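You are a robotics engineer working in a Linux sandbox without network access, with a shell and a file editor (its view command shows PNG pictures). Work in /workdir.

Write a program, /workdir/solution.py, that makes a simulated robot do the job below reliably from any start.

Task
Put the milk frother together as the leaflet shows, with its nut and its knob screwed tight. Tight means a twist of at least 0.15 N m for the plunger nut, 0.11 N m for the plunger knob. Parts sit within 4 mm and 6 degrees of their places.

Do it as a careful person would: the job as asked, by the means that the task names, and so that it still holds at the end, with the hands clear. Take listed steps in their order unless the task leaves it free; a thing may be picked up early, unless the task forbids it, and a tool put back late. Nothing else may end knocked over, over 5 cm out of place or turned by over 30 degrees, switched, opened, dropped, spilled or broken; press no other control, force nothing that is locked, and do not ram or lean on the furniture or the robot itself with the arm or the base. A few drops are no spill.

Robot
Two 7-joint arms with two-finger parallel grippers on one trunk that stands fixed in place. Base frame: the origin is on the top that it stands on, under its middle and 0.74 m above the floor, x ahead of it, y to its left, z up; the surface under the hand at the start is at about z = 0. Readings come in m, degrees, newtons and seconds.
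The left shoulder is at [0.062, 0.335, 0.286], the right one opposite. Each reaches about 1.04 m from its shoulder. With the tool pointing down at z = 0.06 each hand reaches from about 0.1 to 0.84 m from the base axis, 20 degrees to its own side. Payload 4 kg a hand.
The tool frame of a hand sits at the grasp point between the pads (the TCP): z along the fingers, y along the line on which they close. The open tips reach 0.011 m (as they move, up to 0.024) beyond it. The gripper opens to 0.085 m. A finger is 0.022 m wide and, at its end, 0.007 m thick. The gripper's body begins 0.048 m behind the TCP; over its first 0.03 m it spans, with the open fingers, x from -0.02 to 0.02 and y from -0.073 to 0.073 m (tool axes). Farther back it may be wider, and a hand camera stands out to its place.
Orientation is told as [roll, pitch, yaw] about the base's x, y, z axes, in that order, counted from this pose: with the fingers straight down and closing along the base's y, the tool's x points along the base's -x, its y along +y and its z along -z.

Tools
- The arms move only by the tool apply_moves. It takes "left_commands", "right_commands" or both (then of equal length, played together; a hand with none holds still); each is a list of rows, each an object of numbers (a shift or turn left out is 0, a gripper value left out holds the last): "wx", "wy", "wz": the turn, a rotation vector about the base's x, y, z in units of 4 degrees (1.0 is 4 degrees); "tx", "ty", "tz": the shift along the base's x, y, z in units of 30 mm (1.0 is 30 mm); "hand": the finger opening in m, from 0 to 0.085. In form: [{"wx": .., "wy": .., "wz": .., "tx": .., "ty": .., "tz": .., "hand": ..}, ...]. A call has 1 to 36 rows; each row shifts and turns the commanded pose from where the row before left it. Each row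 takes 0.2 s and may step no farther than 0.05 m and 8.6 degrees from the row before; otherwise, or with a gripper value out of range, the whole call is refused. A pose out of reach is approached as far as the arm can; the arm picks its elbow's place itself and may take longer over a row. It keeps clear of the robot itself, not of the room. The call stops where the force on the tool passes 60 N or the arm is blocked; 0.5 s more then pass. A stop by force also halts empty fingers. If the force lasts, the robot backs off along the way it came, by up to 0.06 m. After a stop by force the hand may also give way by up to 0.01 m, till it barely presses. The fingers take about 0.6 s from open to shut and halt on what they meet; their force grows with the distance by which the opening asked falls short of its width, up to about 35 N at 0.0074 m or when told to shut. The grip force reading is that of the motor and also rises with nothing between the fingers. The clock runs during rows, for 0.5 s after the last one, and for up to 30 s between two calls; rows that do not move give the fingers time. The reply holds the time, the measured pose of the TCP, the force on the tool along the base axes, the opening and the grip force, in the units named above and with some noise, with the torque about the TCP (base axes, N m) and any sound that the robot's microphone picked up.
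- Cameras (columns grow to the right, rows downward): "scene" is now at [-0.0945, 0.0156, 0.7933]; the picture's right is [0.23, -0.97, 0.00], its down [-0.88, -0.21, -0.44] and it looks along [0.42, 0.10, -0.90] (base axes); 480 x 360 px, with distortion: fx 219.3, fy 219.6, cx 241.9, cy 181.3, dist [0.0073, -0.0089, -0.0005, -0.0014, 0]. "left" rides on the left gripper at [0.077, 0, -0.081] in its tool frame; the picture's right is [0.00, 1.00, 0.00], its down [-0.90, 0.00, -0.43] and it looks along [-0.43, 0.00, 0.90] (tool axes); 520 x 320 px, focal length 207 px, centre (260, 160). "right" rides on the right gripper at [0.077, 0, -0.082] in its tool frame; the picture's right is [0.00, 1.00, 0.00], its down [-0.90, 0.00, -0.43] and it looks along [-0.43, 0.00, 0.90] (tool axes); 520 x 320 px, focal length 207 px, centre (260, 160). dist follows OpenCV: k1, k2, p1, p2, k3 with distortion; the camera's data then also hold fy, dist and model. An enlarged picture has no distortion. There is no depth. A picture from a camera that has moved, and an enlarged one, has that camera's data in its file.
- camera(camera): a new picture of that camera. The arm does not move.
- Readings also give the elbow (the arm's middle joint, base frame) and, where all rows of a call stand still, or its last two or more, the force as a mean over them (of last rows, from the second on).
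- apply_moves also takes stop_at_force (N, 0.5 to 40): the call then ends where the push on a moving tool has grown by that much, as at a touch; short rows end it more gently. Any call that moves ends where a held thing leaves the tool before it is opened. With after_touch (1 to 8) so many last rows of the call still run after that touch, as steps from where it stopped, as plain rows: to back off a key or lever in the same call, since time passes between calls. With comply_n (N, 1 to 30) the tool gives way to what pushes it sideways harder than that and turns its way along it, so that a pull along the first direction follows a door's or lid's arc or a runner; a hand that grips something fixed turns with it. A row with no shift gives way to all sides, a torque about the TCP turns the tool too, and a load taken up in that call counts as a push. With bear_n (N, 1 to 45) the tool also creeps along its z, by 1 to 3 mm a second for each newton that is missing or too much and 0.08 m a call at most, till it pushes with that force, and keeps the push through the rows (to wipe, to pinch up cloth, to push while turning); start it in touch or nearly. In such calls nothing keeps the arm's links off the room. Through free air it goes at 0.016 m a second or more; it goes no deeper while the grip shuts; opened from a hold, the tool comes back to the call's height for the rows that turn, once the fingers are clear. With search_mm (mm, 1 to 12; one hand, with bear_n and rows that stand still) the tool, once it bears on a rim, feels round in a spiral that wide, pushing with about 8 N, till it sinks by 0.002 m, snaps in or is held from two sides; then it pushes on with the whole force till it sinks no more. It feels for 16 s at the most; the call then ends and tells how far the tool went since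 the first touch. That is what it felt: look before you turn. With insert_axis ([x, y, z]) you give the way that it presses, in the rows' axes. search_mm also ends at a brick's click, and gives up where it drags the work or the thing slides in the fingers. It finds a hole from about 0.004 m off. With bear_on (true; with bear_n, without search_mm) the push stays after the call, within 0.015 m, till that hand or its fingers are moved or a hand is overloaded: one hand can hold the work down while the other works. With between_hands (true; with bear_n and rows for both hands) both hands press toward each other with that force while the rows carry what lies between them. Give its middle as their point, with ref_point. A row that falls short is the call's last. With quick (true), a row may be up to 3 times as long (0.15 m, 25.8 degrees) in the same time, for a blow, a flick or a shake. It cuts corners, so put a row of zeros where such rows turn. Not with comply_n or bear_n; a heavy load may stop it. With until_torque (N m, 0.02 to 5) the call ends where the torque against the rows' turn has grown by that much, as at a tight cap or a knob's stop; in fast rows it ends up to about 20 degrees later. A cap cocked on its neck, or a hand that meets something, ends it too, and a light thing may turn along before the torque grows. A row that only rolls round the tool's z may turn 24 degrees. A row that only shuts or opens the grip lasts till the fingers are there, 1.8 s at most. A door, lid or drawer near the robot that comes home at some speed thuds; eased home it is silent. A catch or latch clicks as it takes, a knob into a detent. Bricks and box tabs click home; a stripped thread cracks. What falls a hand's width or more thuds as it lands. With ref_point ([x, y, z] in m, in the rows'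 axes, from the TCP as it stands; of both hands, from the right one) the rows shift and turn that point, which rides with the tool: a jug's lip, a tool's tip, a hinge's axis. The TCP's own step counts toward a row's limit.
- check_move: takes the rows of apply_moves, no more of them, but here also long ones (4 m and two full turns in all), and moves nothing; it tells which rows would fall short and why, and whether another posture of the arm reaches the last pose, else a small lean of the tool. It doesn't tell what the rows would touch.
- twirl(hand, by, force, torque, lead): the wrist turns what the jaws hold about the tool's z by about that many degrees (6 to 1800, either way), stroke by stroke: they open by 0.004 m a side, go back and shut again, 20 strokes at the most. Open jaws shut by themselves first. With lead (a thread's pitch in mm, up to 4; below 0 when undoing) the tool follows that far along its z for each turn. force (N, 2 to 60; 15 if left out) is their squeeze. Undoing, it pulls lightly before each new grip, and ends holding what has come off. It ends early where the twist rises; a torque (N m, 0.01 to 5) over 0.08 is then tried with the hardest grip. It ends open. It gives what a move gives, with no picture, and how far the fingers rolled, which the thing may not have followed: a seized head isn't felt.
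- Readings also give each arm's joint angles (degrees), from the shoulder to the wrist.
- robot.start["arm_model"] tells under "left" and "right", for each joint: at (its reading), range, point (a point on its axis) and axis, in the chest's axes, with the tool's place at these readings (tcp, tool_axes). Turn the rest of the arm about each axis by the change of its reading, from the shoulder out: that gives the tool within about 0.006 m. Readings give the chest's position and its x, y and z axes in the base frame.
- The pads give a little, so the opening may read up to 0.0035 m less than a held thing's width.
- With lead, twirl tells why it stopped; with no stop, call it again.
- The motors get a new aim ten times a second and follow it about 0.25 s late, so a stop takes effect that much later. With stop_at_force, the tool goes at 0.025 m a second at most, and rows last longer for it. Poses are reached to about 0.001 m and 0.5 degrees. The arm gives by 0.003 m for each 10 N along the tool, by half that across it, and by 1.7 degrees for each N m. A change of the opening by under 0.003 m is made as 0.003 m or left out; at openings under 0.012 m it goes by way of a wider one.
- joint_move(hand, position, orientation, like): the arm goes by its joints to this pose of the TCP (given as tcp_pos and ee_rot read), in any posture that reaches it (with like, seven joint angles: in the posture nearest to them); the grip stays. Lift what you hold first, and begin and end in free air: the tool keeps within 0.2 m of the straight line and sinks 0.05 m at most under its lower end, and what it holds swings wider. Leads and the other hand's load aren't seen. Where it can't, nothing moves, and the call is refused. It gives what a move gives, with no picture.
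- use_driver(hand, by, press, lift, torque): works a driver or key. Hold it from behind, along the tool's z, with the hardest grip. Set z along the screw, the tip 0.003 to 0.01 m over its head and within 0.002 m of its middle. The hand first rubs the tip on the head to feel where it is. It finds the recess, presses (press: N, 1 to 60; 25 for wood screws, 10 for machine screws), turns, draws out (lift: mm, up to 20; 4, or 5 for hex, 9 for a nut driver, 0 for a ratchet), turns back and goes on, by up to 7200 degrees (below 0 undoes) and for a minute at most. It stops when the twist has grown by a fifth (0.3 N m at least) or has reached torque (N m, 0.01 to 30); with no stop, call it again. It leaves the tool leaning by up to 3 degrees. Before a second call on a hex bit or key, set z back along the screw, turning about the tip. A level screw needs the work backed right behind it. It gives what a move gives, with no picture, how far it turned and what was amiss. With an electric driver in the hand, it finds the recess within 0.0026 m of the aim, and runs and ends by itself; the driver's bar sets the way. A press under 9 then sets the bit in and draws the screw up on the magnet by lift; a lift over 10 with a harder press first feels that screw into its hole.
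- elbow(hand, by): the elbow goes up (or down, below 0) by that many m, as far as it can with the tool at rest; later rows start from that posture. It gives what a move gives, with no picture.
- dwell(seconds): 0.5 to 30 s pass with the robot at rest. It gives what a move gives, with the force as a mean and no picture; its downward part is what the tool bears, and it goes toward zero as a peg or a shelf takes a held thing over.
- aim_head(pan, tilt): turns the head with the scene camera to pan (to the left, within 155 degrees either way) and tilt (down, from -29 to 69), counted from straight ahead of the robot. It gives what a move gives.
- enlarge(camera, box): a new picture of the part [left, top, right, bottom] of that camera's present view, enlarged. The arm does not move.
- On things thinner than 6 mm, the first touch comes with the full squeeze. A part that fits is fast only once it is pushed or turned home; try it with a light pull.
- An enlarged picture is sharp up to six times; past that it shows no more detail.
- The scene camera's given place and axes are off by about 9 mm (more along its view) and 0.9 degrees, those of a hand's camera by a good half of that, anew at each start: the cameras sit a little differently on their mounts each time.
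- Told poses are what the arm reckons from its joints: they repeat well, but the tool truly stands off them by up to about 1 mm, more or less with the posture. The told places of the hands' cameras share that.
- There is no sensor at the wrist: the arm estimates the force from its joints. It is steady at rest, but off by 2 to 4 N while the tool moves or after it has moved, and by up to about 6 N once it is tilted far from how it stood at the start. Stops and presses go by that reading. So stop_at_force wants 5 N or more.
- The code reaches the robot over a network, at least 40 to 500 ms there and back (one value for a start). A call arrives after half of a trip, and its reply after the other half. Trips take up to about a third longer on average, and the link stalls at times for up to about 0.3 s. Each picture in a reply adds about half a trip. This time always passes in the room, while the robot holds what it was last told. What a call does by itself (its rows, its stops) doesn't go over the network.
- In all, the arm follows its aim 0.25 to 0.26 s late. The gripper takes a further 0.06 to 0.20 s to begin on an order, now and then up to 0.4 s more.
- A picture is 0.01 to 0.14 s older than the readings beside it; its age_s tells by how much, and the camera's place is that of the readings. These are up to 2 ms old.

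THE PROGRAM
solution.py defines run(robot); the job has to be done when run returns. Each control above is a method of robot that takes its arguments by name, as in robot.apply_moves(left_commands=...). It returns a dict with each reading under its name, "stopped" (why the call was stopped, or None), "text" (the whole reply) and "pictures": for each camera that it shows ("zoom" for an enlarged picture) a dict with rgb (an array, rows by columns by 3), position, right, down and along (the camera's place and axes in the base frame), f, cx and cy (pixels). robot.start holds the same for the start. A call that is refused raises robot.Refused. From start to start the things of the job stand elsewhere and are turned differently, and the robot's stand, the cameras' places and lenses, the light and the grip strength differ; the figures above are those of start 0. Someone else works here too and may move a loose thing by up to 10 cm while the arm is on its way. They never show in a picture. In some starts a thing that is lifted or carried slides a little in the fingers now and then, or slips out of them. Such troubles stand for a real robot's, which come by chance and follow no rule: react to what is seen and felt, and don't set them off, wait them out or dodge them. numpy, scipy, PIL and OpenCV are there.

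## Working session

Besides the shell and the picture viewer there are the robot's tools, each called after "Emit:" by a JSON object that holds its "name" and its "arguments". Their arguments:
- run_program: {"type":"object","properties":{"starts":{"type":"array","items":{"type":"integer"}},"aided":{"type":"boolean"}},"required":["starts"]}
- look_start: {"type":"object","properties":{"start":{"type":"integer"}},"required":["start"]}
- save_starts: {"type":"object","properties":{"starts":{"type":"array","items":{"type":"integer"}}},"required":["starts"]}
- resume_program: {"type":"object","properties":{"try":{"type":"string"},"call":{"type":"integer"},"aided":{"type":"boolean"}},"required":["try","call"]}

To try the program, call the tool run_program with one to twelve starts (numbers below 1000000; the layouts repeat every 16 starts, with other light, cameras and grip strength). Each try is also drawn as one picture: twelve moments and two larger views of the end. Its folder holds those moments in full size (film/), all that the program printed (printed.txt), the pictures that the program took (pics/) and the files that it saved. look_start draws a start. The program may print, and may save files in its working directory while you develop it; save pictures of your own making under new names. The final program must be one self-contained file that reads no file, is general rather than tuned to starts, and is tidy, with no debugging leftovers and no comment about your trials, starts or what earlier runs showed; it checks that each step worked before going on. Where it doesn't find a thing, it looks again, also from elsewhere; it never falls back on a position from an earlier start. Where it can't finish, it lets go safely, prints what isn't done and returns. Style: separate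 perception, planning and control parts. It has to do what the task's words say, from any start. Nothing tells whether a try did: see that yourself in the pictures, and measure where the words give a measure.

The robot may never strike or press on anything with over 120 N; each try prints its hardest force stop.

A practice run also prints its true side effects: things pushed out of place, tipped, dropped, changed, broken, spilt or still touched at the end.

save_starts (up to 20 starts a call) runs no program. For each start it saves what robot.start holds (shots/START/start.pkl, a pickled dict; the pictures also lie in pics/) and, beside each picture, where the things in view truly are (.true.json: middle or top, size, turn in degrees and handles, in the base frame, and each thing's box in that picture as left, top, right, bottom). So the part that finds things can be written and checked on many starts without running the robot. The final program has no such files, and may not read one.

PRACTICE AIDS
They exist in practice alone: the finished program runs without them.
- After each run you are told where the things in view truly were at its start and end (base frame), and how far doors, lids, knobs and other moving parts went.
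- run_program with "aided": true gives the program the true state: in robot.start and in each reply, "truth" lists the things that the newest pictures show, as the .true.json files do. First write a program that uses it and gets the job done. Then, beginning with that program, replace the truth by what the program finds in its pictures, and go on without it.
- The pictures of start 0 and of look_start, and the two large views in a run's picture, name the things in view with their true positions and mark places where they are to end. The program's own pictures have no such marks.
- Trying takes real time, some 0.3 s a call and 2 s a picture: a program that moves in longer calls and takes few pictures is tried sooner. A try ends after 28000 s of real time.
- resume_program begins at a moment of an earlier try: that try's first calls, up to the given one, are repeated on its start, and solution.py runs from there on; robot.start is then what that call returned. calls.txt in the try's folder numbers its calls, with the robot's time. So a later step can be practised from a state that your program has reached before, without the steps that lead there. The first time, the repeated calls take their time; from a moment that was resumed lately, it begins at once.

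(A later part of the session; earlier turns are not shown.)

```bash
cd /workdir && cat src/d_planning.py
```

```text
# ======================================================================================
# Planning
# ======================================================================================

SIDES = ('left', 'right')
FINGERTIP = 0.024           # beyond the TCP, with the fingers nearly shut
PAD_HALF_WIDTH = 0.011
FINGER_ROOM = 0.02          # how much wider than a part the fingers open
READY = 0.085               # how far back from a part the hand looks at it
ROD_IN_VIEW = (0.035, 0.04, 0.11)       # where, in the tool frame, no held part hides the rod's tip
WRENCH_SLOPE, WRENCH_TURN = 32.0, 25.0  # of the hand that takes the nut from the side
TRAVEL_HEIGHT = 0.24
CEILING = 0.775             # shelves may hang above this
JOINT_SPEED = 17.0
TRANSFER_STEPS = 9          # in which a move by the joints is checked
IMPOSSIBLE = 500.0          # plans are costed in seconds; this much rules one out
MAST = [(0, 0, 0.02, 0.06), (0, 0, 0.06, 0.055)] + [
    (-0.125 * (z - 0.1), 0, z, 0.035) for z in np.arange(0.1, 0.85, 0.04)]


def hand_balls(opening):
    """Balls (x, y, z, radius in the tool frame) that fill the hand and wrist."""
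    y = opening / 2
    tips = [(x, s * (y + 0.005), 0.016, 0.008) for x in (-0.004, 0.004) for s in (-1, 1)]
    fingers = [(0, s * (y + out), z, radius) for s in (-1, 1)
               for out, z, radius in ((0.007, -0.002, 0.012), (0.016, -0.025, 0.017))]
    body = [(0, across, -0.062, 0.022) for across in (-0.052, -0.026, 0, 0.026, 0.052)]
    camera = [(0.078, 0, -0.092, 0.024)] + [(0.055, s, -0.15, 0.024) for s in (-0.025, 0.025)]
    wrist = [(0, 0, -0.108, 0.042)] + [(0, 0, -z, 0.048) for z in (0.15, 0.19, 0.23, 0.27, 0.31)]
    return np.array(tips + fingers + body + camera + wrist)


def rolling(balls):
    """Balls that cover these at any roll of the tool."""
    off_axis = balls[length(balls[:, :2]) > 0.04]
    return np.concatenate([balls] + [balls_at(pose(0 * UP, rotation(roll * UP)), off_axis) for roll in range(60, 360, 60)])


def held_balls(name, grasp):
    """The hand's balls, and small ones on the outside of a part that has this pose in the tool frame."""
    points = [radius * heading(bearing) + height * UP
              for radius, bottom, top in PARTS[name].drums for height in np.arange(bottom, top, 0.05)
              for bearing in np.arange(0, 360, 45 if radius > 0.02 else 120)]
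    return np.r_[hand_balls(PARTS[name].width), np.c_[carry(grasp, points), np.full(len(points), 0.002)]]


def balls_at(poses, balls):
    centres = carry(poses, balls[:, :3])
    return np.concatenate([centres, np.broadcast_to(balls[:, 3:], centres.shape[:-1] + (1,))], -1)


def gap(balls, others):
    """Least distance between two sets of balls."""
    a, b = balls[..., :, None, :], others[..., None, :, :]
    return (length(a[..., :3] - b[..., :3]) - a[..., 3] - b[..., 3]).min((-1, -2))


def shortfall(room, wanted, least=0.0):
    """The cost of having less room than is wanted."""
    share = np.clip((wanted - room) / (wanted - least), 0, None)
    return 20 * share ** 2 + IMPOSSIBLE * (share > 1)


def outside_box(excess):
    """Signed distance to a box or drum, from how far a point is beyond each pair of its faces."""
    return length(np.maximum(excess, 0)) + np.minimum(excess.max(-1), 0)


class Chain:
    """The kinematics of one arm."""

    def __init__(self, start, side):
        model = start['arm_model'][side]
        chest = pose(start['chest position'], np.array(start['chest axes']).T)
        self.at, self.limits = np.array(model['at']), np.array(model['range'])
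        self.points = carry(chest, model['point'])
        self.axes = unit(model['axis']) @ chest[:3, :3].T
        self.tool = chest @ pose(model['tcp'], np.array(model['tool_axes']).T)
        self.foot = self.points[0] * FLAT
        self.column = np.array([(*self.foot[:2], z, 0.055) for z in np.linspace(0.03, self.points[1, 2], 7)])

    def forward(self, joints):
        """Tool poses, joint places and joint axes for these joint angles."""
        spins = rotation((joints - self.at)[..., None] * self.axes)
        steps = pose(self.points - (spins @ self.points[..., None])[..., 0], spins)
        link, points, directions = np.eye(4), [], []
        for index in range(7):
            link = link @ steps[..., index, :, :]
            points.append(link[..., :3, :3] @ self.points[index] + origin(link))
            directions.append(link[..., :3, :3] @ self.axes[index])
        return link @ self.tool, np.stack(points, -2), np.stack(directions, -2)

    def inverse(self, targets, joints, rounds, moving=1.0):
        """The least change of the moving joints that reaches the targets, and whether it does."""
        for _ in range(rounds):
            tools, points, directions = self.forward(joints)
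            miss = np.concatenate([origin(targets) - origin(tools),
                                   0.3 * np.radians(turn_between(tools, targets))], -1)
            sweep = np.cross(directions, origin(tools)[..., None, :] - points)
            effect = np.swapaxes(np.concatenate([sweep, 0.3 * directions], -1), -1, -2) * moving
            back = np.swapaxes(effect, -1, -2)
            step = (back @ np.linalg.solve(effect @ back + 1e-4 * np.eye(6), miss[..., None]))[..., 0]
            joints = joints + np.degrees(step) / np.maximum(1, 2 * np.abs(step).max(-1, keepdims=True))
        return joints, length(miss) < 0.002

    def postures(self, targets, swivels):
        """Elbow-up postures that reach the targets, each with the index of its target."""
        wrists = origin(backed(targets, 0.31)) - self.foot
        bearings = np.degrees(np.arctan2(wrists[:, 1], wrists[:, 0])) * self.axes[0, 2]
        seeds = np.array([(-swivel, 20, swivel, 100, 0, bend, roll)
                          for swivel in swivels for bend in (60, -50) for roll in (-90, 90)], float)
        index = np.repeat(np.arange(len(targets)), len(seeds))
        joints = np.tile(seeds, (len(targets), 1))
        joints[:, 0] += bearings[index]
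        joints, reached = self.inverse(targets[index], joints, 20, np.array([1, 1, 0, 1, 1, 1, 1]))
        joints = (joints + 180) % 360 - 180
        good = reached & (self.slack(joints) > 0) & (np.abs(joints[:, 0]) < 150)
        _, first = np.unique(np.c_[index, np.round(joints / 5)][good], axis=0, return_index=True)
        return joints[good][first], index[good][first]

    def follow(self, routes, joints):
        """The postures that the arm goes through along each route, and whether it gets through."""
        path, through = [], True
        for stage in range(routes.shape[-3]):
            joints, reached = self.inverse(routes[..., stage, :, :], joints, 3)
            path.append(joints)
            through = through & reached
        return np.stack(path, -2), through

    def slack(self, joints):
        """Degrees left to the nearest joint limit, straight elbow or straight wrist."""
        limits = np.minimum(joints - self.limits[:, 0], self.limits[:, 1] - joints).min(-1)
        return np.minimum(limits, np.minimum(joints[..., 3] - 12, np.abs(joints[..., 5]) - 8))

    def balls(self, joints, hand):
        """Balls that fill the hand, the forearm and the upper arm."""
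        tools, points, _ = self.forward(joints)
        shoulder, elbow, wrist = points[..., 1, :], points[..., 3, :], points[..., 5, :]
        links = [end + share * (elbow - end) for end in (wrist, shoulder) for share in np.linspace(0.15, 1, 6)]
        links = np.stack(links, -2)
        links = np.concatenate([links, np.full(links.shape[:-1] + (1,), 0.055)], -1)
        return np.concatenate([balls_at(tools, hand), links], -2)


class Scene:
    """What is known of the table: the loose things, the board and the big things at the back."""

    def __init__(self):
        self.things = {}
        self.board = self.backdrop = self.walls = None

    def lay_out(self, board, backdrop, robot):
        """No wall stands between the bare stretches of the table and the robot's balls."""
        self.board, self.backdrop = board, backdrop
        beside = robot[:, None, :3] + (robot[:, None, 3:] + 0.06) * heading(np.arange(0, 360, 45))
        self.walls = ConvexHull(np.r_[backdrop.bare, beside.reshape(-1, 3)][:, :2]).equations

    def off_board(self, points):
        """Signed distance to the board's outline, positive beside it."""
        local = (points - origin(self.board.place)) @ self.board.place[:3, :2]
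        return outside_box(np.abs(local) - self.board.half_size)

    def ground(self, points):
        return BOARD_TOP * (self.off_board(points) < 0)

    def room_to_things(self, balls, ignore=()):
        points, room = balls[..., :3], np.ones(balls.shape[:-1])
        for name, place in self.things.items():
            if name in ignore:
                continue
            drums = [(0, *drum) for drum in PARTS[name].drums] + [HANDLE] * (name == JUG)
            local = (points - origin(place)) @ place[:3, :3]
            for offset, radius, bottom, top in drums:
                excess = np.stack([np.hypot(local[..., 0] - offset, local[..., 1]) - radius,
                                   np.abs(local[..., 2] - (bottom + top) / 2) - (top - bottom) / 2], -1)
                room = np.minimum(room, outside_box(excess))
        return (room - balls[..., 3]).min(-1)

    def room_to_backdrop(self, balls):
        """The leaflet, and whatever else hides much of the table, is taken to lean back from its foot."""
        height = balls[..., 2]
        room = np.maximum(0.56 * height - 0.83 * self.backdrop.depth(balls), height - 0.28)
        return (room - balls[..., 3]).min(-1)

    def room_to_walls(self, balls):
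        return -(balls[..., :2] @ self.walls[:, :2].T + self.walls[:, 2] + balls[..., 3:]).max((-1, -2))

    def risk(self, balls, ignore=()):
        """The cost of passing through these sets of balls, one path for each leading index."""
        bulk = balls[..., balls.reshape(-1, *balls.shape[-2:])[0, :, 3] > 0.01, :]
        cost = shortfall(self.room_to_things(balls, ignore).min(-1), 0.02, -0.002)
        cost += shortfall((bulk[..., 2] - bulk[..., 3] - self.ground(bulk[..., :3])).min((-1, -2)), 0.008, -0.004)
        cost += shortfall(CEILING - (bulk[..., 2] + bulk[..., 3]).max((-1, -2)), 0.012)
        cost += shortfall(self.room_to_backdrop(bulk).min(-1), 0.03, -0.015)
        cost += shortfall(gap(balls, np.array(MAST)).min(-1), 0.03, -0.005)
        return cost + shortfall(self.room_to_walls(bulk).min(-1), 0.055, 0.02)


def spun_round(tools, pivots, step=15):
    """Tool poses at every turn about the vertical through their pivots, along a new first axis."""
    turns = np.arange(0, 360, step)[:, None] * UP
    return turned(tools, turns.reshape(-1, *(1,) * (tools.ndim - 2), 3), pivots)


def aimed(tools, point, spot):
    """Tool poses shifted so that the point lies at that spot of the tool's frame."""
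    return shifted(tools, point - carry(tools, [spot])[..., 0, :])


def raised(tools, name=None):
    """Tool poses lifted to where the hand, with that part in it, passes over everything."""
    height = TRAVEL_HEIGHT + 0.07 * (name in (PLUNGER, LOADED))
    return shifted(tools, np.maximum(height - origin(tools)[..., 2:], 0) * UP)


def total_cost(plans):
    return sum(plan.cost for plan in plans)


def grasps(part, place, floor):
    """Tool poses that take a part across its axis, how far each leans from it, and how shallow it is."""
    axis = place[:3, 2]
    level = np.cross(UP, axis) if abs(axis[2]) < 0.9999 else np.array([0.0, 1.0, 0.0])
    facing = axes(-axis, np.cross(axis, level))
    spin, lean = (grid.ravel() for grid in np.meshgrid(np.arange(0, 360, 15), np.arange(-180, 180, 5)))
    frames = facing @ rotation(spin[:, None] * UP) @ rotation(lean[:, None] * [0, 1, 0])
    x, y, z = np.moveaxis(frames, -1, 0)
    lean = np.minimum(np.abs(lean), 180 - np.abs(lean)) if part.reversible else np.abs(lean)

    # A slanted pad takes the part nearer to its low corner, which stays off the floor or the disc.
    centre = origin(place) + part.grip * axis
    normal, depth = (axis, part.grip - part.disc) if part.disc else (UP, centre[2] - floor - 0.0005)
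    aside = np.clip(0.012 * (x @ normal), -0.006, 0.006)
    sag = (PAD_HALF_WIDTH - np.abs(aside)) * np.abs(x @ normal) + (part.width / 2 + 0.012) * np.abs(y @ normal)
    reach = np.minimum(np.maximum(part.reach, 0.0001 * lean),
                       (depth - 0.001 - sag) / np.maximum(-z @ normal, 0.1))
    tools = pose(centre + aside[:, None] * x + (reach - FINGERTIP)[:, None] * z, frames)
    usable = (angle(z, -UP) < 68) & (reach > -0.0006) & ((lean > 15) | (lean % 10 == 0))
    if part.disc:
        usable &= lean <= 35
    return tools[usable], lean[usable], np.maximum(part.reach - reach, 0)[usable]


@dataclass
class Plan:
    side: str
    stations: np.ndarray    # the poses that the tool goes through
    joints: np.ndarray      # the posture at the first of them
    swept: np.ndarray       # balls that cover the arm on its way there and along the route
    cost: float


class Planner:
    """Chooses where and how the arms go, from their present postures."""

    def __init__(self, scene, arms):
        self.scene, self.arms = scene, arms

    def other(self, side):
        return self.arms['left' if side == 'right' else 'right']

    def cheapest(self, sides, stations, costs, hand, ignore=(), swivels=(0,), extra=None):
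        """The best of many routes, for one of these arms that goes by its joints to the route's start."""
        stations = np.stack(np.broadcast_arrays(*stations)).reshape(len(stations), -1, 4, 4)
        if stations.shape[1] == 0:
            return None
        routes = route(*stations)
        balls = balls_at(routes, hand)
        costs = np.ravel(costs) + self.scene.risk(balls, ignore)
        plans = []
        for side in sides:
            chain, joints, column = self.arms[side].chain, self.arms[side].joints, self.other(side).chain.column
            rough = (costs + shortfall(gap(balls, chain.column).min(-1), 0.06, 0.025)
                     + shortfall(gap(balls, column).min(-1), 0.09, 0.04))
            short = np.argsort(rough)[:min(150, np.sum(rough < IMPOSSIBLE))]
            starts, index = chain.postures(routes[short, 0], swivels) if len(short) else ([], [])
            if not len(index):
                continue
            index = short[index]
            paths, through = chain.follow(routes[index], starts)
            transfers = joints + np.linspace(0, 1, TRANSFER_STEPS + 1)[1:, None] * (starts - joints)[:, None]
            swept = chain.balls(np.concatenate([transfers, paths], 1), hand)
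            totals = (rough[index] + self.scene.risk(swept, ignore) + IMPOSSIBLE * ~through
                      + shortfall(self.scene.room_to_things(swept[:, :TRANSFER_STEPS]).min(-1), 0.025, 0.005)
                      + shortfall(gap(swept, column).min(-1), 0.07, 0.04)
                      + shortfall(chain.slack(paths).min(-1), 14, 2)
                      + np.abs(starts - joints).max(-1) / JOINT_SPEED + np.abs(starts[:, 2]) / 30
                      + (0 if extra is None else extra(swept)))
            best = np.argmin(totals)
            plans.append(Plan(side, stations[:, index[best]], starts[best], swept[best].reshape(-1, 4), totals[best]))
        return min((plan for plan in plans if plan.cost < IMPOSSIBLE), key=lambda plan: plan.cost, default=None)

    def rest(self, side, avoid):
        """A place, high up and near the arm's own foot, where it waits clear of the given balls."""
        foot, hand = self.arms[side].chain.foot, hand_balls(self.arms[side].opening)
        places = np.array([foot + reach * heading(np.sign(foot[1]) * bearing) + height * UP
                           for bearing in (-50, -30, -10, 15, 35) for reach in (0.27, 0.36) for height in (0.3, 0.38)])
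        poses, there = spun_round(pose(places, TOOL_DOWN), places, 60), self.other(side).balls()
        return self.cheapest([side], [poses], shortfall(gap(balls_at(poses, hand), avoid), 0.15, 0.03), hand,
                             extra=lambda swept: (shortfall(gap(swept[:, -1], avoid), 0.08, 0.01)
                                                  + shortfall(gap(swept, there).min(-1), 0.05, 0.0)))

    def look(self, sides, point, height):
        """A pose at that height from which the hand's camera looks down on a point."""
        tools = np.stack([aimed(pose(point, TOOL_DOWN), point, (ahead, 0, height - point[2]))
                          for ahead in (0.05, -0.02, -0.1)])
        return self.cheapest(sides, [spun_round(tools, point, 30)], np.tile([0, 1, 5], 12), hand_balls(0.085))

    def calibration(self, side):
        """Poses from which the hand's camera sees the jug's rim from several sides and distances."""
        rim = origin(self.scene.things[JUG]) + RIM_HEIGHT * UP
        stations = [spun_round(aimed(pose(rim, rotation(yaw * UP) @ TOOL_DOWN), rim, spot), rim)
                    for yaw, *spot in ((0, 0.04, 0, 0.185), (30, 0.06, 0, 0.1), (80, 0.04, 0.07, 0.1),
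                                       (130, 0.04, -0.07, 0.1), (170, 0.04, 0, 0.155))]
        return self.cheapest([side], stations, 0, hand_balls(0.085))

    def pick(self, sides, name, place):
        """Stations: above the part, ready to take it, at it."""
        part = PARTS[name]
        tools, lean, shallow = grasps(part, place, self.scene.ground(origin(place)))
        ready, hand = backed(tools, READY), hand_balls(part.width + FINGER_ROOM)
        costs = lean / 3 + 1000 * shallow + 15 * (lean > part.lean)
        return self.cheapest(sides, [raised(ready, name), ready, tools], costs, hand,
                             (name, PLUNGER) if name == LOADED else (name,))

    def free_spots(self, reach=0.18):
        """Level places up to so far along the board, with how much room each has, the roomiest first."""
        spots = carry(self.scene.board.place, [(along, across, 0) for along in np.arange(-reach, reach + 0.01, 0.03)
                                               for across in (-0.06, 0, 0.06)])
        spots = spots[np.abs(self.scene.off_board(spots) - 0.01) > 0.048]
        spots[:, 2] = self.scene.ground(spots)
        room = self.scene.room_to_things(np.c_[spots + 0.005 * UP, np.zeros(len(spots))][:, None], (LOADED,))
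        order = np.argsort(-room)
        return spots[order], room[order]

    def set_down(self, side, name, grasp, spots):
        """Stations: above a spot, the held part on it as upright as the hand allows, the hand drawn back."""
        part, tool = PARTS[name], np.linalg.inv(grasp)
        tilts = np.array([tilt for tilt in (0, 10, 20, 30, 60, 90) if tilt <= angle(tool[:3, 2], -UP)])
        frames = rotation(tilts[:, None] * unit(np.cross(UP, tool[:3, 2])))
        places = pose(spots[:, None] - lowest(part, frames[..., 2])[:, None] * UP, frames)
        tools = spun_round(places @ tool, origin(places), 20)
        costs = tilts * (1 + (tilts > 25)) + IMPOSSIBLE * (angle(tools[..., :3, 2], -UP) > 66)
        return self.cheapest([side], [raised(tools, name), tools, raised(backed(tools, READY), name)], costs,
                             held_balls(name, grasp), (name,))

    def fitting(self, side, name, grasp):
        """Stations: where the camera sees past the held part to the jug, the part over its place, the part in it."""
        jug = origin(self.scene.things[JUG])
        if name in (PLUNGER, LOADED):
            mouth, spot, depth = jug + RIM_HEIGHT * UP, (0.05, 0.08, 0.2), RIM_HEIGHT - JUG_FLOOR
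        else:
            mouth, spot, depth = jug + (JUG_FLOOR + ROD_LENGTH) * UP, ROD_IN_VIEW, 0.005 if name == KNOB else 0.06
        tools = spun_round(upright(mouth) @ np.linalg.inv(grasp), mouth)
        hand = held_balls(name, grasp)
        return self.cheapest([side], [aimed(tools, mouth, spot), shifted(tools, 0.02 * UP), shifted(tools, -depth * UP)],
                             0, rolling(hand) if name == KNOB else hand, (JUG, PLUNGER))

    def twirl(self, side, foot):
        """Stations for a hand that turns the rod from above: over it, at it."""
        tools = spun_round(pose(foot + (ROD_LENGTH - 0.004) * UP, TOOL_DOWN), foot, 60)
        return self.cheapest([side], [shifted(tools, 0.11 * UP), tools], 0, rolling(hand_balls(0.02)), (LOADED,))

    def wrench(self, top, foot):
        """Stations for the other hand, which comes from the side to the nut, turns it and leaves."""
        chain, hand = self.arms[top.side].chain, rolling(hand_balls(0.02))
        waiting, working = (chain.balls(chain.inverse(tool, top.joints, 10)[0], hand) for tool in top.stations)

        def crowding(swept):
            swept = swept[:, TRANSFER_STEPS - 1:]
            low = swept[..., 0, 2] < 0.1
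            return shortfall(np.where(low, gap(swept, working), gap(swept, waiting)).min(-1), 0.04, 0.015)

        nut = foot + (SEATS[NUT] + NUT_THREAD + PARTS[NUT].grip + 0.002) * UP
        level = axes(heading(0.0) * np.cos(np.radians(WRENCH_SLOPE)) - UP * np.sin(np.radians(WRENCH_SLOPE)), -UP)
        tools = spun_round(backed(pose(nut, level), FINGERTIP - 0.007), nut, 5)
        ready, ends = backed(tools, 0.06), turned(tools, -WRENCH_TURN * UP, nut)
        stations = [raised(backed(tools, 0.13)), ready, tools, between(tools, ends, 2)[:, 0], ends, tools, ready]
        return self.cheapest([self.other(top.side).side], stations, 0, hand_balls(PARTS[NUT].width + FINGER_ROOM),
                             (LOADED,), (-50, -25, 0, 25, 50), crowding)

    def two_hands(self, foot):
        """Plans for a hand on the rod and a hand on the nut, with the plunger standing there."""
        tops = [self.twirl(side, foot) for side in self.arms]
        pairs = [(top, self.wrench(top, foot)) for top in tops if top is not None]
        return min((pair for pair in pairs if pair[1] is not None), key=total_cost, default=None)

    def workplace(self, place):
        """An arm to carry the plunger from that place, and a spot where both hands get at it well."""
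        carriers = [side for side in self.arms if self.pick([side], LOADED, place) is not None]
        spots, room = self.free_spots(0.3)
        best, least = None, np.inf
        for spot in sorted(spots[room > 0.05], key=lambda spot: -spot[2]):
            pair = self.two_hands(spot)
            cost = np.inf if pair is None else total_cost(pair) + 10 * (spot[2] < BOARD_TOP)
            carrier = self.pick(carriers, LOADED, upright(spot)) if cost < least else None
            if carrier is not None and cost + carrier.cost < least:
                best, least = (carrier.side, spot), cost + carrier.cost
            if least < 20:
                break
        if best is None:
            raise Trouble('there is no room to screw the nut down')
        return best
```

```bash
cd /workdir && cat src/e_control.py src/f_lookout.py
```

```text
# ======================================================================================
# Control
# ======================================================================================

ROWS_PER_CALL = 36
SHUT = 0.0
TOUCH = 6.0                 # the force that counts as a touch
STIFFNESS = 2400.0          # of the arm against a push from below, at most


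class Link:
    """The robot, with its latest readings."""

    def __init__(self, robot):
        self.robot = robot
        self.readings = dict(robot.start)

    def call(self, control, **arguments):
        try:
            reply = getattr(self.robot, control)(**arguments)
        except self.robot.Refused as refusal:
            raise Trouble(f'{control} was refused: {refusal}') from None
        self.readings.update(reply)
        return reply


class Camera:
    """A camera that rides on something whose pose is known."""

    def __init__(self, link, name, carrier):
        self.link, self.name, self.carrier = link, name, carrier
        self.whole = View(link.robot.start['pictures'][name])
        self.seat = np.linalg.inv(carrier()) @ self.whole.told
        self.mount = np.eye(4)          # its true pose in the frame of its told pose

    def look(self, point=None, span=None):
        """A new picture: the whole view, or enlarged to show a span of so many metres round a point."""
        size = self.whole.size
        middle, half = size / 2, size / 2
        if point is not None:
            local = carry(np.linalg.inv(self.carrier() @ self.seat @ self.mount), [point])[0]
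            scale = self.whole.focal / max(local[2], 0.01)
            half = half * np.clip(scale * span / size[1], 1 / 6, 1)
            middle = np.clip(self.whole.centre + scale * local[:2], half, size - half)
        reply = self.link.call('enlarge', camera=self.name, box=np.r_[middle - half, middle + half].tolist())
        view = View(reply['pictures']['zoom'], self.mount)
        self.seat = np.linalg.inv(self.carrier()) @ view.told
        return view


def rows_along(poses):
    """Rows for apply_moves that step from each pose to the next."""
    steps = np.c_[np.diff(origin(poses), axis=0) / 0.03, turn_between(poses[:-1], poses[1:]) / 4]
    return [dict(zip(('tx', 'ty', 'tz', 'wx', 'wy', 'wz'), map(float, step))) for step in steps]


class Arm:
    """One arm with its gripper and hand camera."""

    def __init__(self, link, side):
        self.link, self.side = link, side
        self.chain = Chain(link.readings, side)
        self.camera = Camera(link, side, lambda: self.pose)

    def reading(self, name):
        return np.array(self.link.readings[f'{self.side}_{name}'], float)

    @property
    def pose(self):
        turn = Rotation.from_euler('xyz', self.reading('ee_rot'), degrees=True).as_matrix()
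        return pose(self.reading('tcp_pos'), turn @ TOOL_DOWN)

    @property
    def joints(self):
        return self.reading('joint angles')

    @property
    def opening(self):
        return float(self.reading('opening'))

    def balls(self):
        return self.chain.balls(self.joints, hand_balls(self.opening))

    def holds(self, name):
        return -0.0035 < self.opening - PARTS[name].width < 0.003

    def upthrust(self):
        """The upward force on the tool at rest."""
        self.link.call('dwell', seconds=0.5)
        return float(self.reading('wrist_force')[2])

    def play(self, rows, **options):
        """Run the rows; tell why they were stopped, if they were."""
        for first in range(0, len(rows), ROWS_PER_CALL):
            commands = {f'{self.side}_commands': rows[first:first + ROWS_PER_CALL]}
            stopped = self.link.call('apply_moves', **commands, **options)['stopped']
            if stopped:
                return stopped
        return None

    def move(self, rows):
        stopped = self.play(rows)
        if stopped:
            raise Trouble(f'the {self.side} arm was stopped: {stopped}')

    def go(self, *stations, step=0.03, within=0.004):
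        """Go in straight lines through free air, and take out what error is left."""
        for _ in range(3):
            self.move(rows_along(route(self.pose, *stations, step=step)) + [{}])
            stations = stations[-1:]
            error = length(origin(self.pose) - origin(stations[0]))
            if error < within:
                return
        if error > 0.004:
            raise Trouble(f'the {self.side} arm did not get there')

    def settle(self, *stations):
        self.go(*stations, step=0.02, within=0.0003)

    def touch(self, target, step=0.0015):
        """Creep toward a pose; tell whether something was met on the way."""
        return self.play(rows_along(route(self.pose, target, step=step)) + [{}], stop_at_force=TOUCH) is not None

    def swing(self, joints, target):
        """Go by the joints to a pose, in the given posture."""
        if np.abs(joints - self.joints).max() < 10:
            self.go(target)
            return
        turn = Rotation.from_matrix(target[:3, :3] @ TOOL_DOWN).as_euler('xyz', degrees=True)
        try:
            stopped = self.link.call('joint_move', hand=self.side, position=origin(target).tolist(),
                                     orientation=turn.tolist(), like=joints.tolist())['stopped']
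        except Trouble:
            if joints[5] * self.joints[5] < 0:
                raise
            self.go(*self.chain.forward(np.linspace(self.joints, joints, 12)[1:-1])[0], target)
            return
        if stopped:
            raise Trouble(f'the {self.side} arm was stopped: {stopped}')

    def grip(self, opening):
        self.move([{'hand': float(np.clip(opening, 0, 0.085))}])

    def spin(self, degrees, rise=0.0, step=8.5):
        """Turn the tool anticlockwise about the vertical."""
        count = max(1, int(np.ceil(abs(degrees) / step)))
        self.move([{'wz': float(degrees / count / 4), 'tz': float(rise / count / 0.03)}] * count)

    def wind_to(self, wrist):
        """Turn the downward tool until the last joint reads so much."""
        self.spin(self.joints[6] - wrist)

    @contextmanager
    def pressing(self, force, unloaded):
        """Bear down with that force, over what the tool reads when unloaded, for the length of the block."""
        depth = 0.0
        for _ in range(8):
            lacking = force - (self.upthrust() - unloaded)
            if lacking < 1 or depth > 0.02:
                break
            step = min(lacking / STIFFNESS, 0.005)
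            self.move([{'tz': -step / 0.06}] * 2)
            depth += step
        try:
            if lacking > 3:
                raise Trouble(f'the {self.side} hand found nothing firm to press on')
            yield
        finally:
            self.play([{'tz': depth / 0.06}] * 2)

    def withdraw(self):
        """Let go, draw back along the fingers and rise."""
        if origin(self.pose)[2] < TRAVEL_HEIGHT - 0.01:
            self.grip(self.opening + 0.012)
            self.go(backed(self.pose, 0.06), raised(backed(self.pose, READY)))


class Rig:
    """Both arms and the head camera, in the scene."""

    def __init__(self, robot):
        self.link = Link(robot)
        self.arms = {side: Arm(self.link, side) for side in SIDES}
        self.head = Camera(self.link, 'scene', lambda: np.eye(4))
        self.scene = Scene()
        self.planner = Planner(self.scene, self.arms)

    def balls(self):
        feet = [(*arm.chain.foot, 0.13) for arm in self.arms.values()]
        return np.concatenate([feet] + [arm.balls() for arm in self.arms.values()])

    def start(self, plan, task):
        """Go to the first station of a plan."""
        if plan is None:
            raise Trouble(f'no way was found to {task}')
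        arm = self.arms[plan.side]
        arm.swing(plan.joints, plan.stations[0])
        return arm

    def begin(self, plan, task):
        """Get the other arm out of the way, then go to the first station of a plan."""
        if plan is not None:
            other = self.planner.other(plan.side)
            if gap(other.balls(), plan.swept) < 0.07:
                self.start(self.planner.rest(other.side, plan.swept), 'make room')
        return self.start(plan, task)


# ======================================================================================
# Looking: the cameras keep the scene up to date
# ======================================================================================

SURE = 0.4                  # the share of a part's outline that a picture has to bear out


class Lookout:
    def __init__(self, rig):
        self.rig, self.scene = rig, rig.scene
        self.leads = {name: [] for name in PARTS if name != LOADED}     # of loose parts: (score, middle)
        self.misses = []        # (name, place) where a close look found nothing
        self.sides = []         # the arms whose cameras are calibrated
        self.lid_on = False

    def middle(self, name):
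        return carry(self.scene.things[name], [PARTS[name].middle * UP])[0]

    def know(self, name, place):
        self.scene.things[name] = place
        self.leads[name] = [(1.0, self.middle(name))]

    def forget(self, name):
        """A part no longer lies on the table."""
        self.scene.things.pop(name, None)
        self.leads.pop(name, None)

    def doubt(self, name):
        """A part is not where it was thought to be."""
        middle = self.middle(name)
        self.misses.append((name, middle))
        self.leads[name] = [lead for lead in self.leads[name] if length(lead[1] - middle) > 0.02]
        del self.scene.things[name]
        self.follow_leads(name)

    def follow_leads(self, name):
        """Take a part to be where it was seen best."""
        if self.leads[name]:
            middle = max(self.leads[name], key=lambda lead: lead[0])[1]
            if name not in self.scene.things or length((middle - self.middle(name)) * FLAT) > 0.012:
                foot = middle * FLAT + self.scene.ground(middle) * UP
                self.scene.things[name] = upright(foot)

    def glance(self, camera, point, span):
        """Look round a point for all the loose parts."""
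        view = camera.look(point, span)
        grid = table_grid(point, 0.7 * span)
        for name, leads in self.leads.items():
            if name == JUG and self.lid_on:
                continue
            leads[:] = [(score * (0.5 if view.shows(middle) else 1), middle) for score, middle in leads]
            for score, middle in sightings(view, name, grid):
                sight_line = np.c_[view.slide(middle, np.linspace(middle[2], 0.12, 12)), np.zeros(12)]
                score *= 0.4 if self.scene.room_to_things(sight_line, (name,)) < 0 and name != JUG else 1
                score *= 0.3 ** sum(length(middle - miss) < 0.02 for missed, miss in self.misses if missed == name)
                if name == JUG or self.scene.backdrop.depth(middle) < 0.02:
                    leads.append((score, middle))
            leads[:] = [lead for lead in leads if lead[0] > (0.04 if name == PLUNGER else 0.1)]
            self.follow_leads(name)

    def survey(self):
        """Find the board and the parts with the head's camera, turning the head where need be."""
        for pan in (None, 20, -20, 60, -60):
            if pan is not None:
                self.rig.link.call('aim_head', pan=pan, tilt=60)
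            view = self.rig.head.look()
            try:
                board = Board(view)
            except Trouble:
                continue
            self.scene.lay_out(board, Backdrop(view, board), self.rig.balls())
            for point in carry(board.place, [(along, 0, 0) for along in (0, -0.27, 0.27)]):
                self.glance(self.rig.head, point, 0.45)
            return
        raise Trouble('the board is not in view')

    def visit(self, point, height=0.33):
        """Look at a place with whichever hand gets there best."""
        plan = self.rig.planner.look(self.sides or self.rig.arms, point, height)
        if plan is None:
            return None
        arm = self.rig.begin(plan, 'look round')
        self.glance(arm.camera, point, 0.35)
        return arm

    def whereabouts(self, name):
        """Where a loose part is thought to be; if that is not known, the hands' cameras search the table."""
        places = [(0, 0), (0.25, 0), (-0.25, 0), (0, -0.2), (0.3, -0.2), (-0.3, -0.2), (0.42, 0.1), (-0.42, 0.1)]
        for point in carry(self.scene.board.place, np.c_[places, np.zeros(len(places))]):
            if name not in self.scene.things:
                self.visit(point)
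        if name not in self.scene.things:
            raise Trouble(f'the {name} is nowhere to be seen')
        return self.scene.things[name]

    def inspect(self, arm, name):
        """Look closely at a loose part; tell whether it is there."""
        middle = self.middle(name)
        view = arm.camera.look(middle, 2 * PARTS[name].radius + 0.04)
        for seen in [view.slide(seen, middle[2]) for _, seen in sightings(view, name, table_grid(middle, 0.04))[:2]] + [middle]:
            place, score = lying_place(view, name, seen)
            if score > SURE:
                self.know(name, place)
                return True
        self.doubt(name)
        return False

    def rim_middles(self, view, middle, reach):
        grid = table_grid(middle, reach)
        return [view.slide(seen, middle[2]) for _, seen in sightings(view, JUG, grid)[:3]]

    def calibrate(self, side):
        """Find how a hand's camera truly sits, from five pictures of the jug's rim."""
        for _ in range(4):
            before = origin(self.whereabouts(JUG))
            plan = self.rig.planner.calibration(side)
            arm = self.rig.begin(plan, 'look at the jug')
            arm.grip(0.085)
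            self.glance(arm.camera, before + 0.05 * UP, 0.3)
            shift = (origin(self.whereabouts(JUG)) - before) * FLAT
            if length(shift) > 0.035:
                continue
            rim, views, middles = before * FLAT + shift + (BOARD_TOP + RIM_HEIGHT) * UP, [], []
            for station in plan.stations:
                arm.go(shifted(station, shift))
                views.append(arm.camera.look(rim, 0.16))
                middles.append((self.rim_middles(views[-1], rim, 0.07) + [rim])[0])
            mount, rim, share = fit_rim(views, middles, np.repeat([5, 0.6], 3))
            if share > 0.15:
                arm.camera.mount = mount
                for view in views:
                    view.camera = view.camera @ mount
                foot = rim - RIM_HEIGHT * UP
                self.know(JUG, pose(foot, rotation(handle_bearing(views, foot) * UP)))
                self.sides.append(side)
                return
        raise Trouble(f'the {side} camera did not get a good view of the jug')

    def correct_survey(self, jug):
        """Shift the board and the leaflet by what the head's camera was off at the jug."""
        shift = (origin(self.scene.things[JUG]) - jug) * FLAT
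        if length(shift) < 0.035:
            self.scene.board.place = self.scene.backdrop.place = shifted(self.scene.board.place, shift)

    def see_jug(self, arm):
        """Look at the jug from close above; tell whether it stands near where it was thought to."""
        jug = self.scene.things[JUG]
        for span in (0.17, 0.4):
            view = arm.camera.look(origin(jug) + RIM_HEIGHT * UP, span)
            foot = self.jug_foot(view, origin(jug), span / 2)
            if foot is not None:
                moved = length(foot - origin(jug)) > 0.01
                frame = rotation(handle_bearing([view], foot) * UP) if moved else jug[:3, :3]
                self.know(JUG, pose(foot, frame))
                if PLUNGER not in self.leads and PLUNGER in self.scene.things:
                    self.scene.things[PLUNGER] = shifted(self.scene.things[PLUNGER], foot - origin(jug))
                return not moved
        raise Trouble('the jug is not in view')

    def jug_foot(self, view, near, reach):
        """Where the jug stands, told by its rim or by the lid on it."""
        if self.lid_on:
            seat = (JUG_FLOOR + SEATS[LID]) * UP
            grid = table_grid(near, reach) + (near[2] - BOARD_TOP / 2) * UP + seat
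            for _, seen in sightings(view, LID, grid)[:3]:
                foot, score = standing_place([view], PARTS[LID], seen - PARTS[LID].middle * UP, 0.004, 0)
                if score > SURE:
                    return foot - seat
            return None
        rim = near + RIM_HEIGHT * UP
        for middle in self.rim_middles(view, rim, reach) + [rim]:
            _, middle, share = fit_rim([view], [middle], np.full(6, 0.001))
            if share > 0.2:
                return middle - RIM_HEIGHT * UP
        return None

    def see_rod(self, arm, foot):
        """The foot of the plunger, told by its tip, when it stands near that place."""
        view = arm.camera.look(foot + ROD_LENGTH * UP, 0.03)
        foot, score = standing_place([view], ROD_END, foot, 0.005, 0)
        if score < 0.25:
            raise Trouble('the tip of the rod is not in view')
        return foot

    def see_rod_in_jug(self, arm):
        foot = self.see_rod(arm, origin(self.scene.things[JUG]) + JUG_FLOOR * UP)
        self.scene.things[PLUNGER] = upright(foot)
        return foot

    def see_on_rod(self, arm, name, foot, height):
        """How high up the plunger a part sits that should be near that height, or None if it is not there."""
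        part, jug = PARTS[name], origin(self.scene.things[JUG])
        view = arm.camera.look(foot + (height + part.middle) * UP, 2 * part.radius + 0.02)
        seen, score = standing_place([view], part, foot + height * UP, 0, 0.008, behind_wall(jug, view.eye))
        return seen[2] - foot[2] if score > 0.25 else None

    def see_from_side(self, arm, name, near, across, along):
        """Where a part on the rod is, for a hand that looks from the side."""
        part = PARTS[name]
        view = arm.camera.look(near + part.middle * UP, 2 * part.radius + 0.01)
        seen, score = standing_place([view], part, near, across, along, behind_fingers(arm.pose, arm.opening, view.eye))
        if score < 0.25:
            raise Trouble(f'the {name} is not in view on the rod')
        return seen

    def nut_gap(self, arm, sieve):
        nut = self.see_from_side(arm, NUT, sieve + (SEATS[NUT] - SEATS[FINE] + NUT_THREAD / 2) * UP, 0.002, 0.004)
        return nut[2] - sieve[2] - (SEATS[NUT] - SEATS[FINE])

    def see_grasp(self, arm, name, grasp):
        """The pose in the tool frame of a held part that had this one."""
        part, tool = PARTS[name], arm.pose
        if arm.holds(name):
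            view = arm.camera.look(carry(tool @ grasp, [part.middle * UP])[0], 2 * part.radius + 0.02)
            place, score = held_place(view, part, tool @ grasp, tool, arm.opening)
            if score > SURE:
                return np.linalg.inv(tool) @ place
        raise Trouble(f'the {name} is not in the hand as it should be')
```

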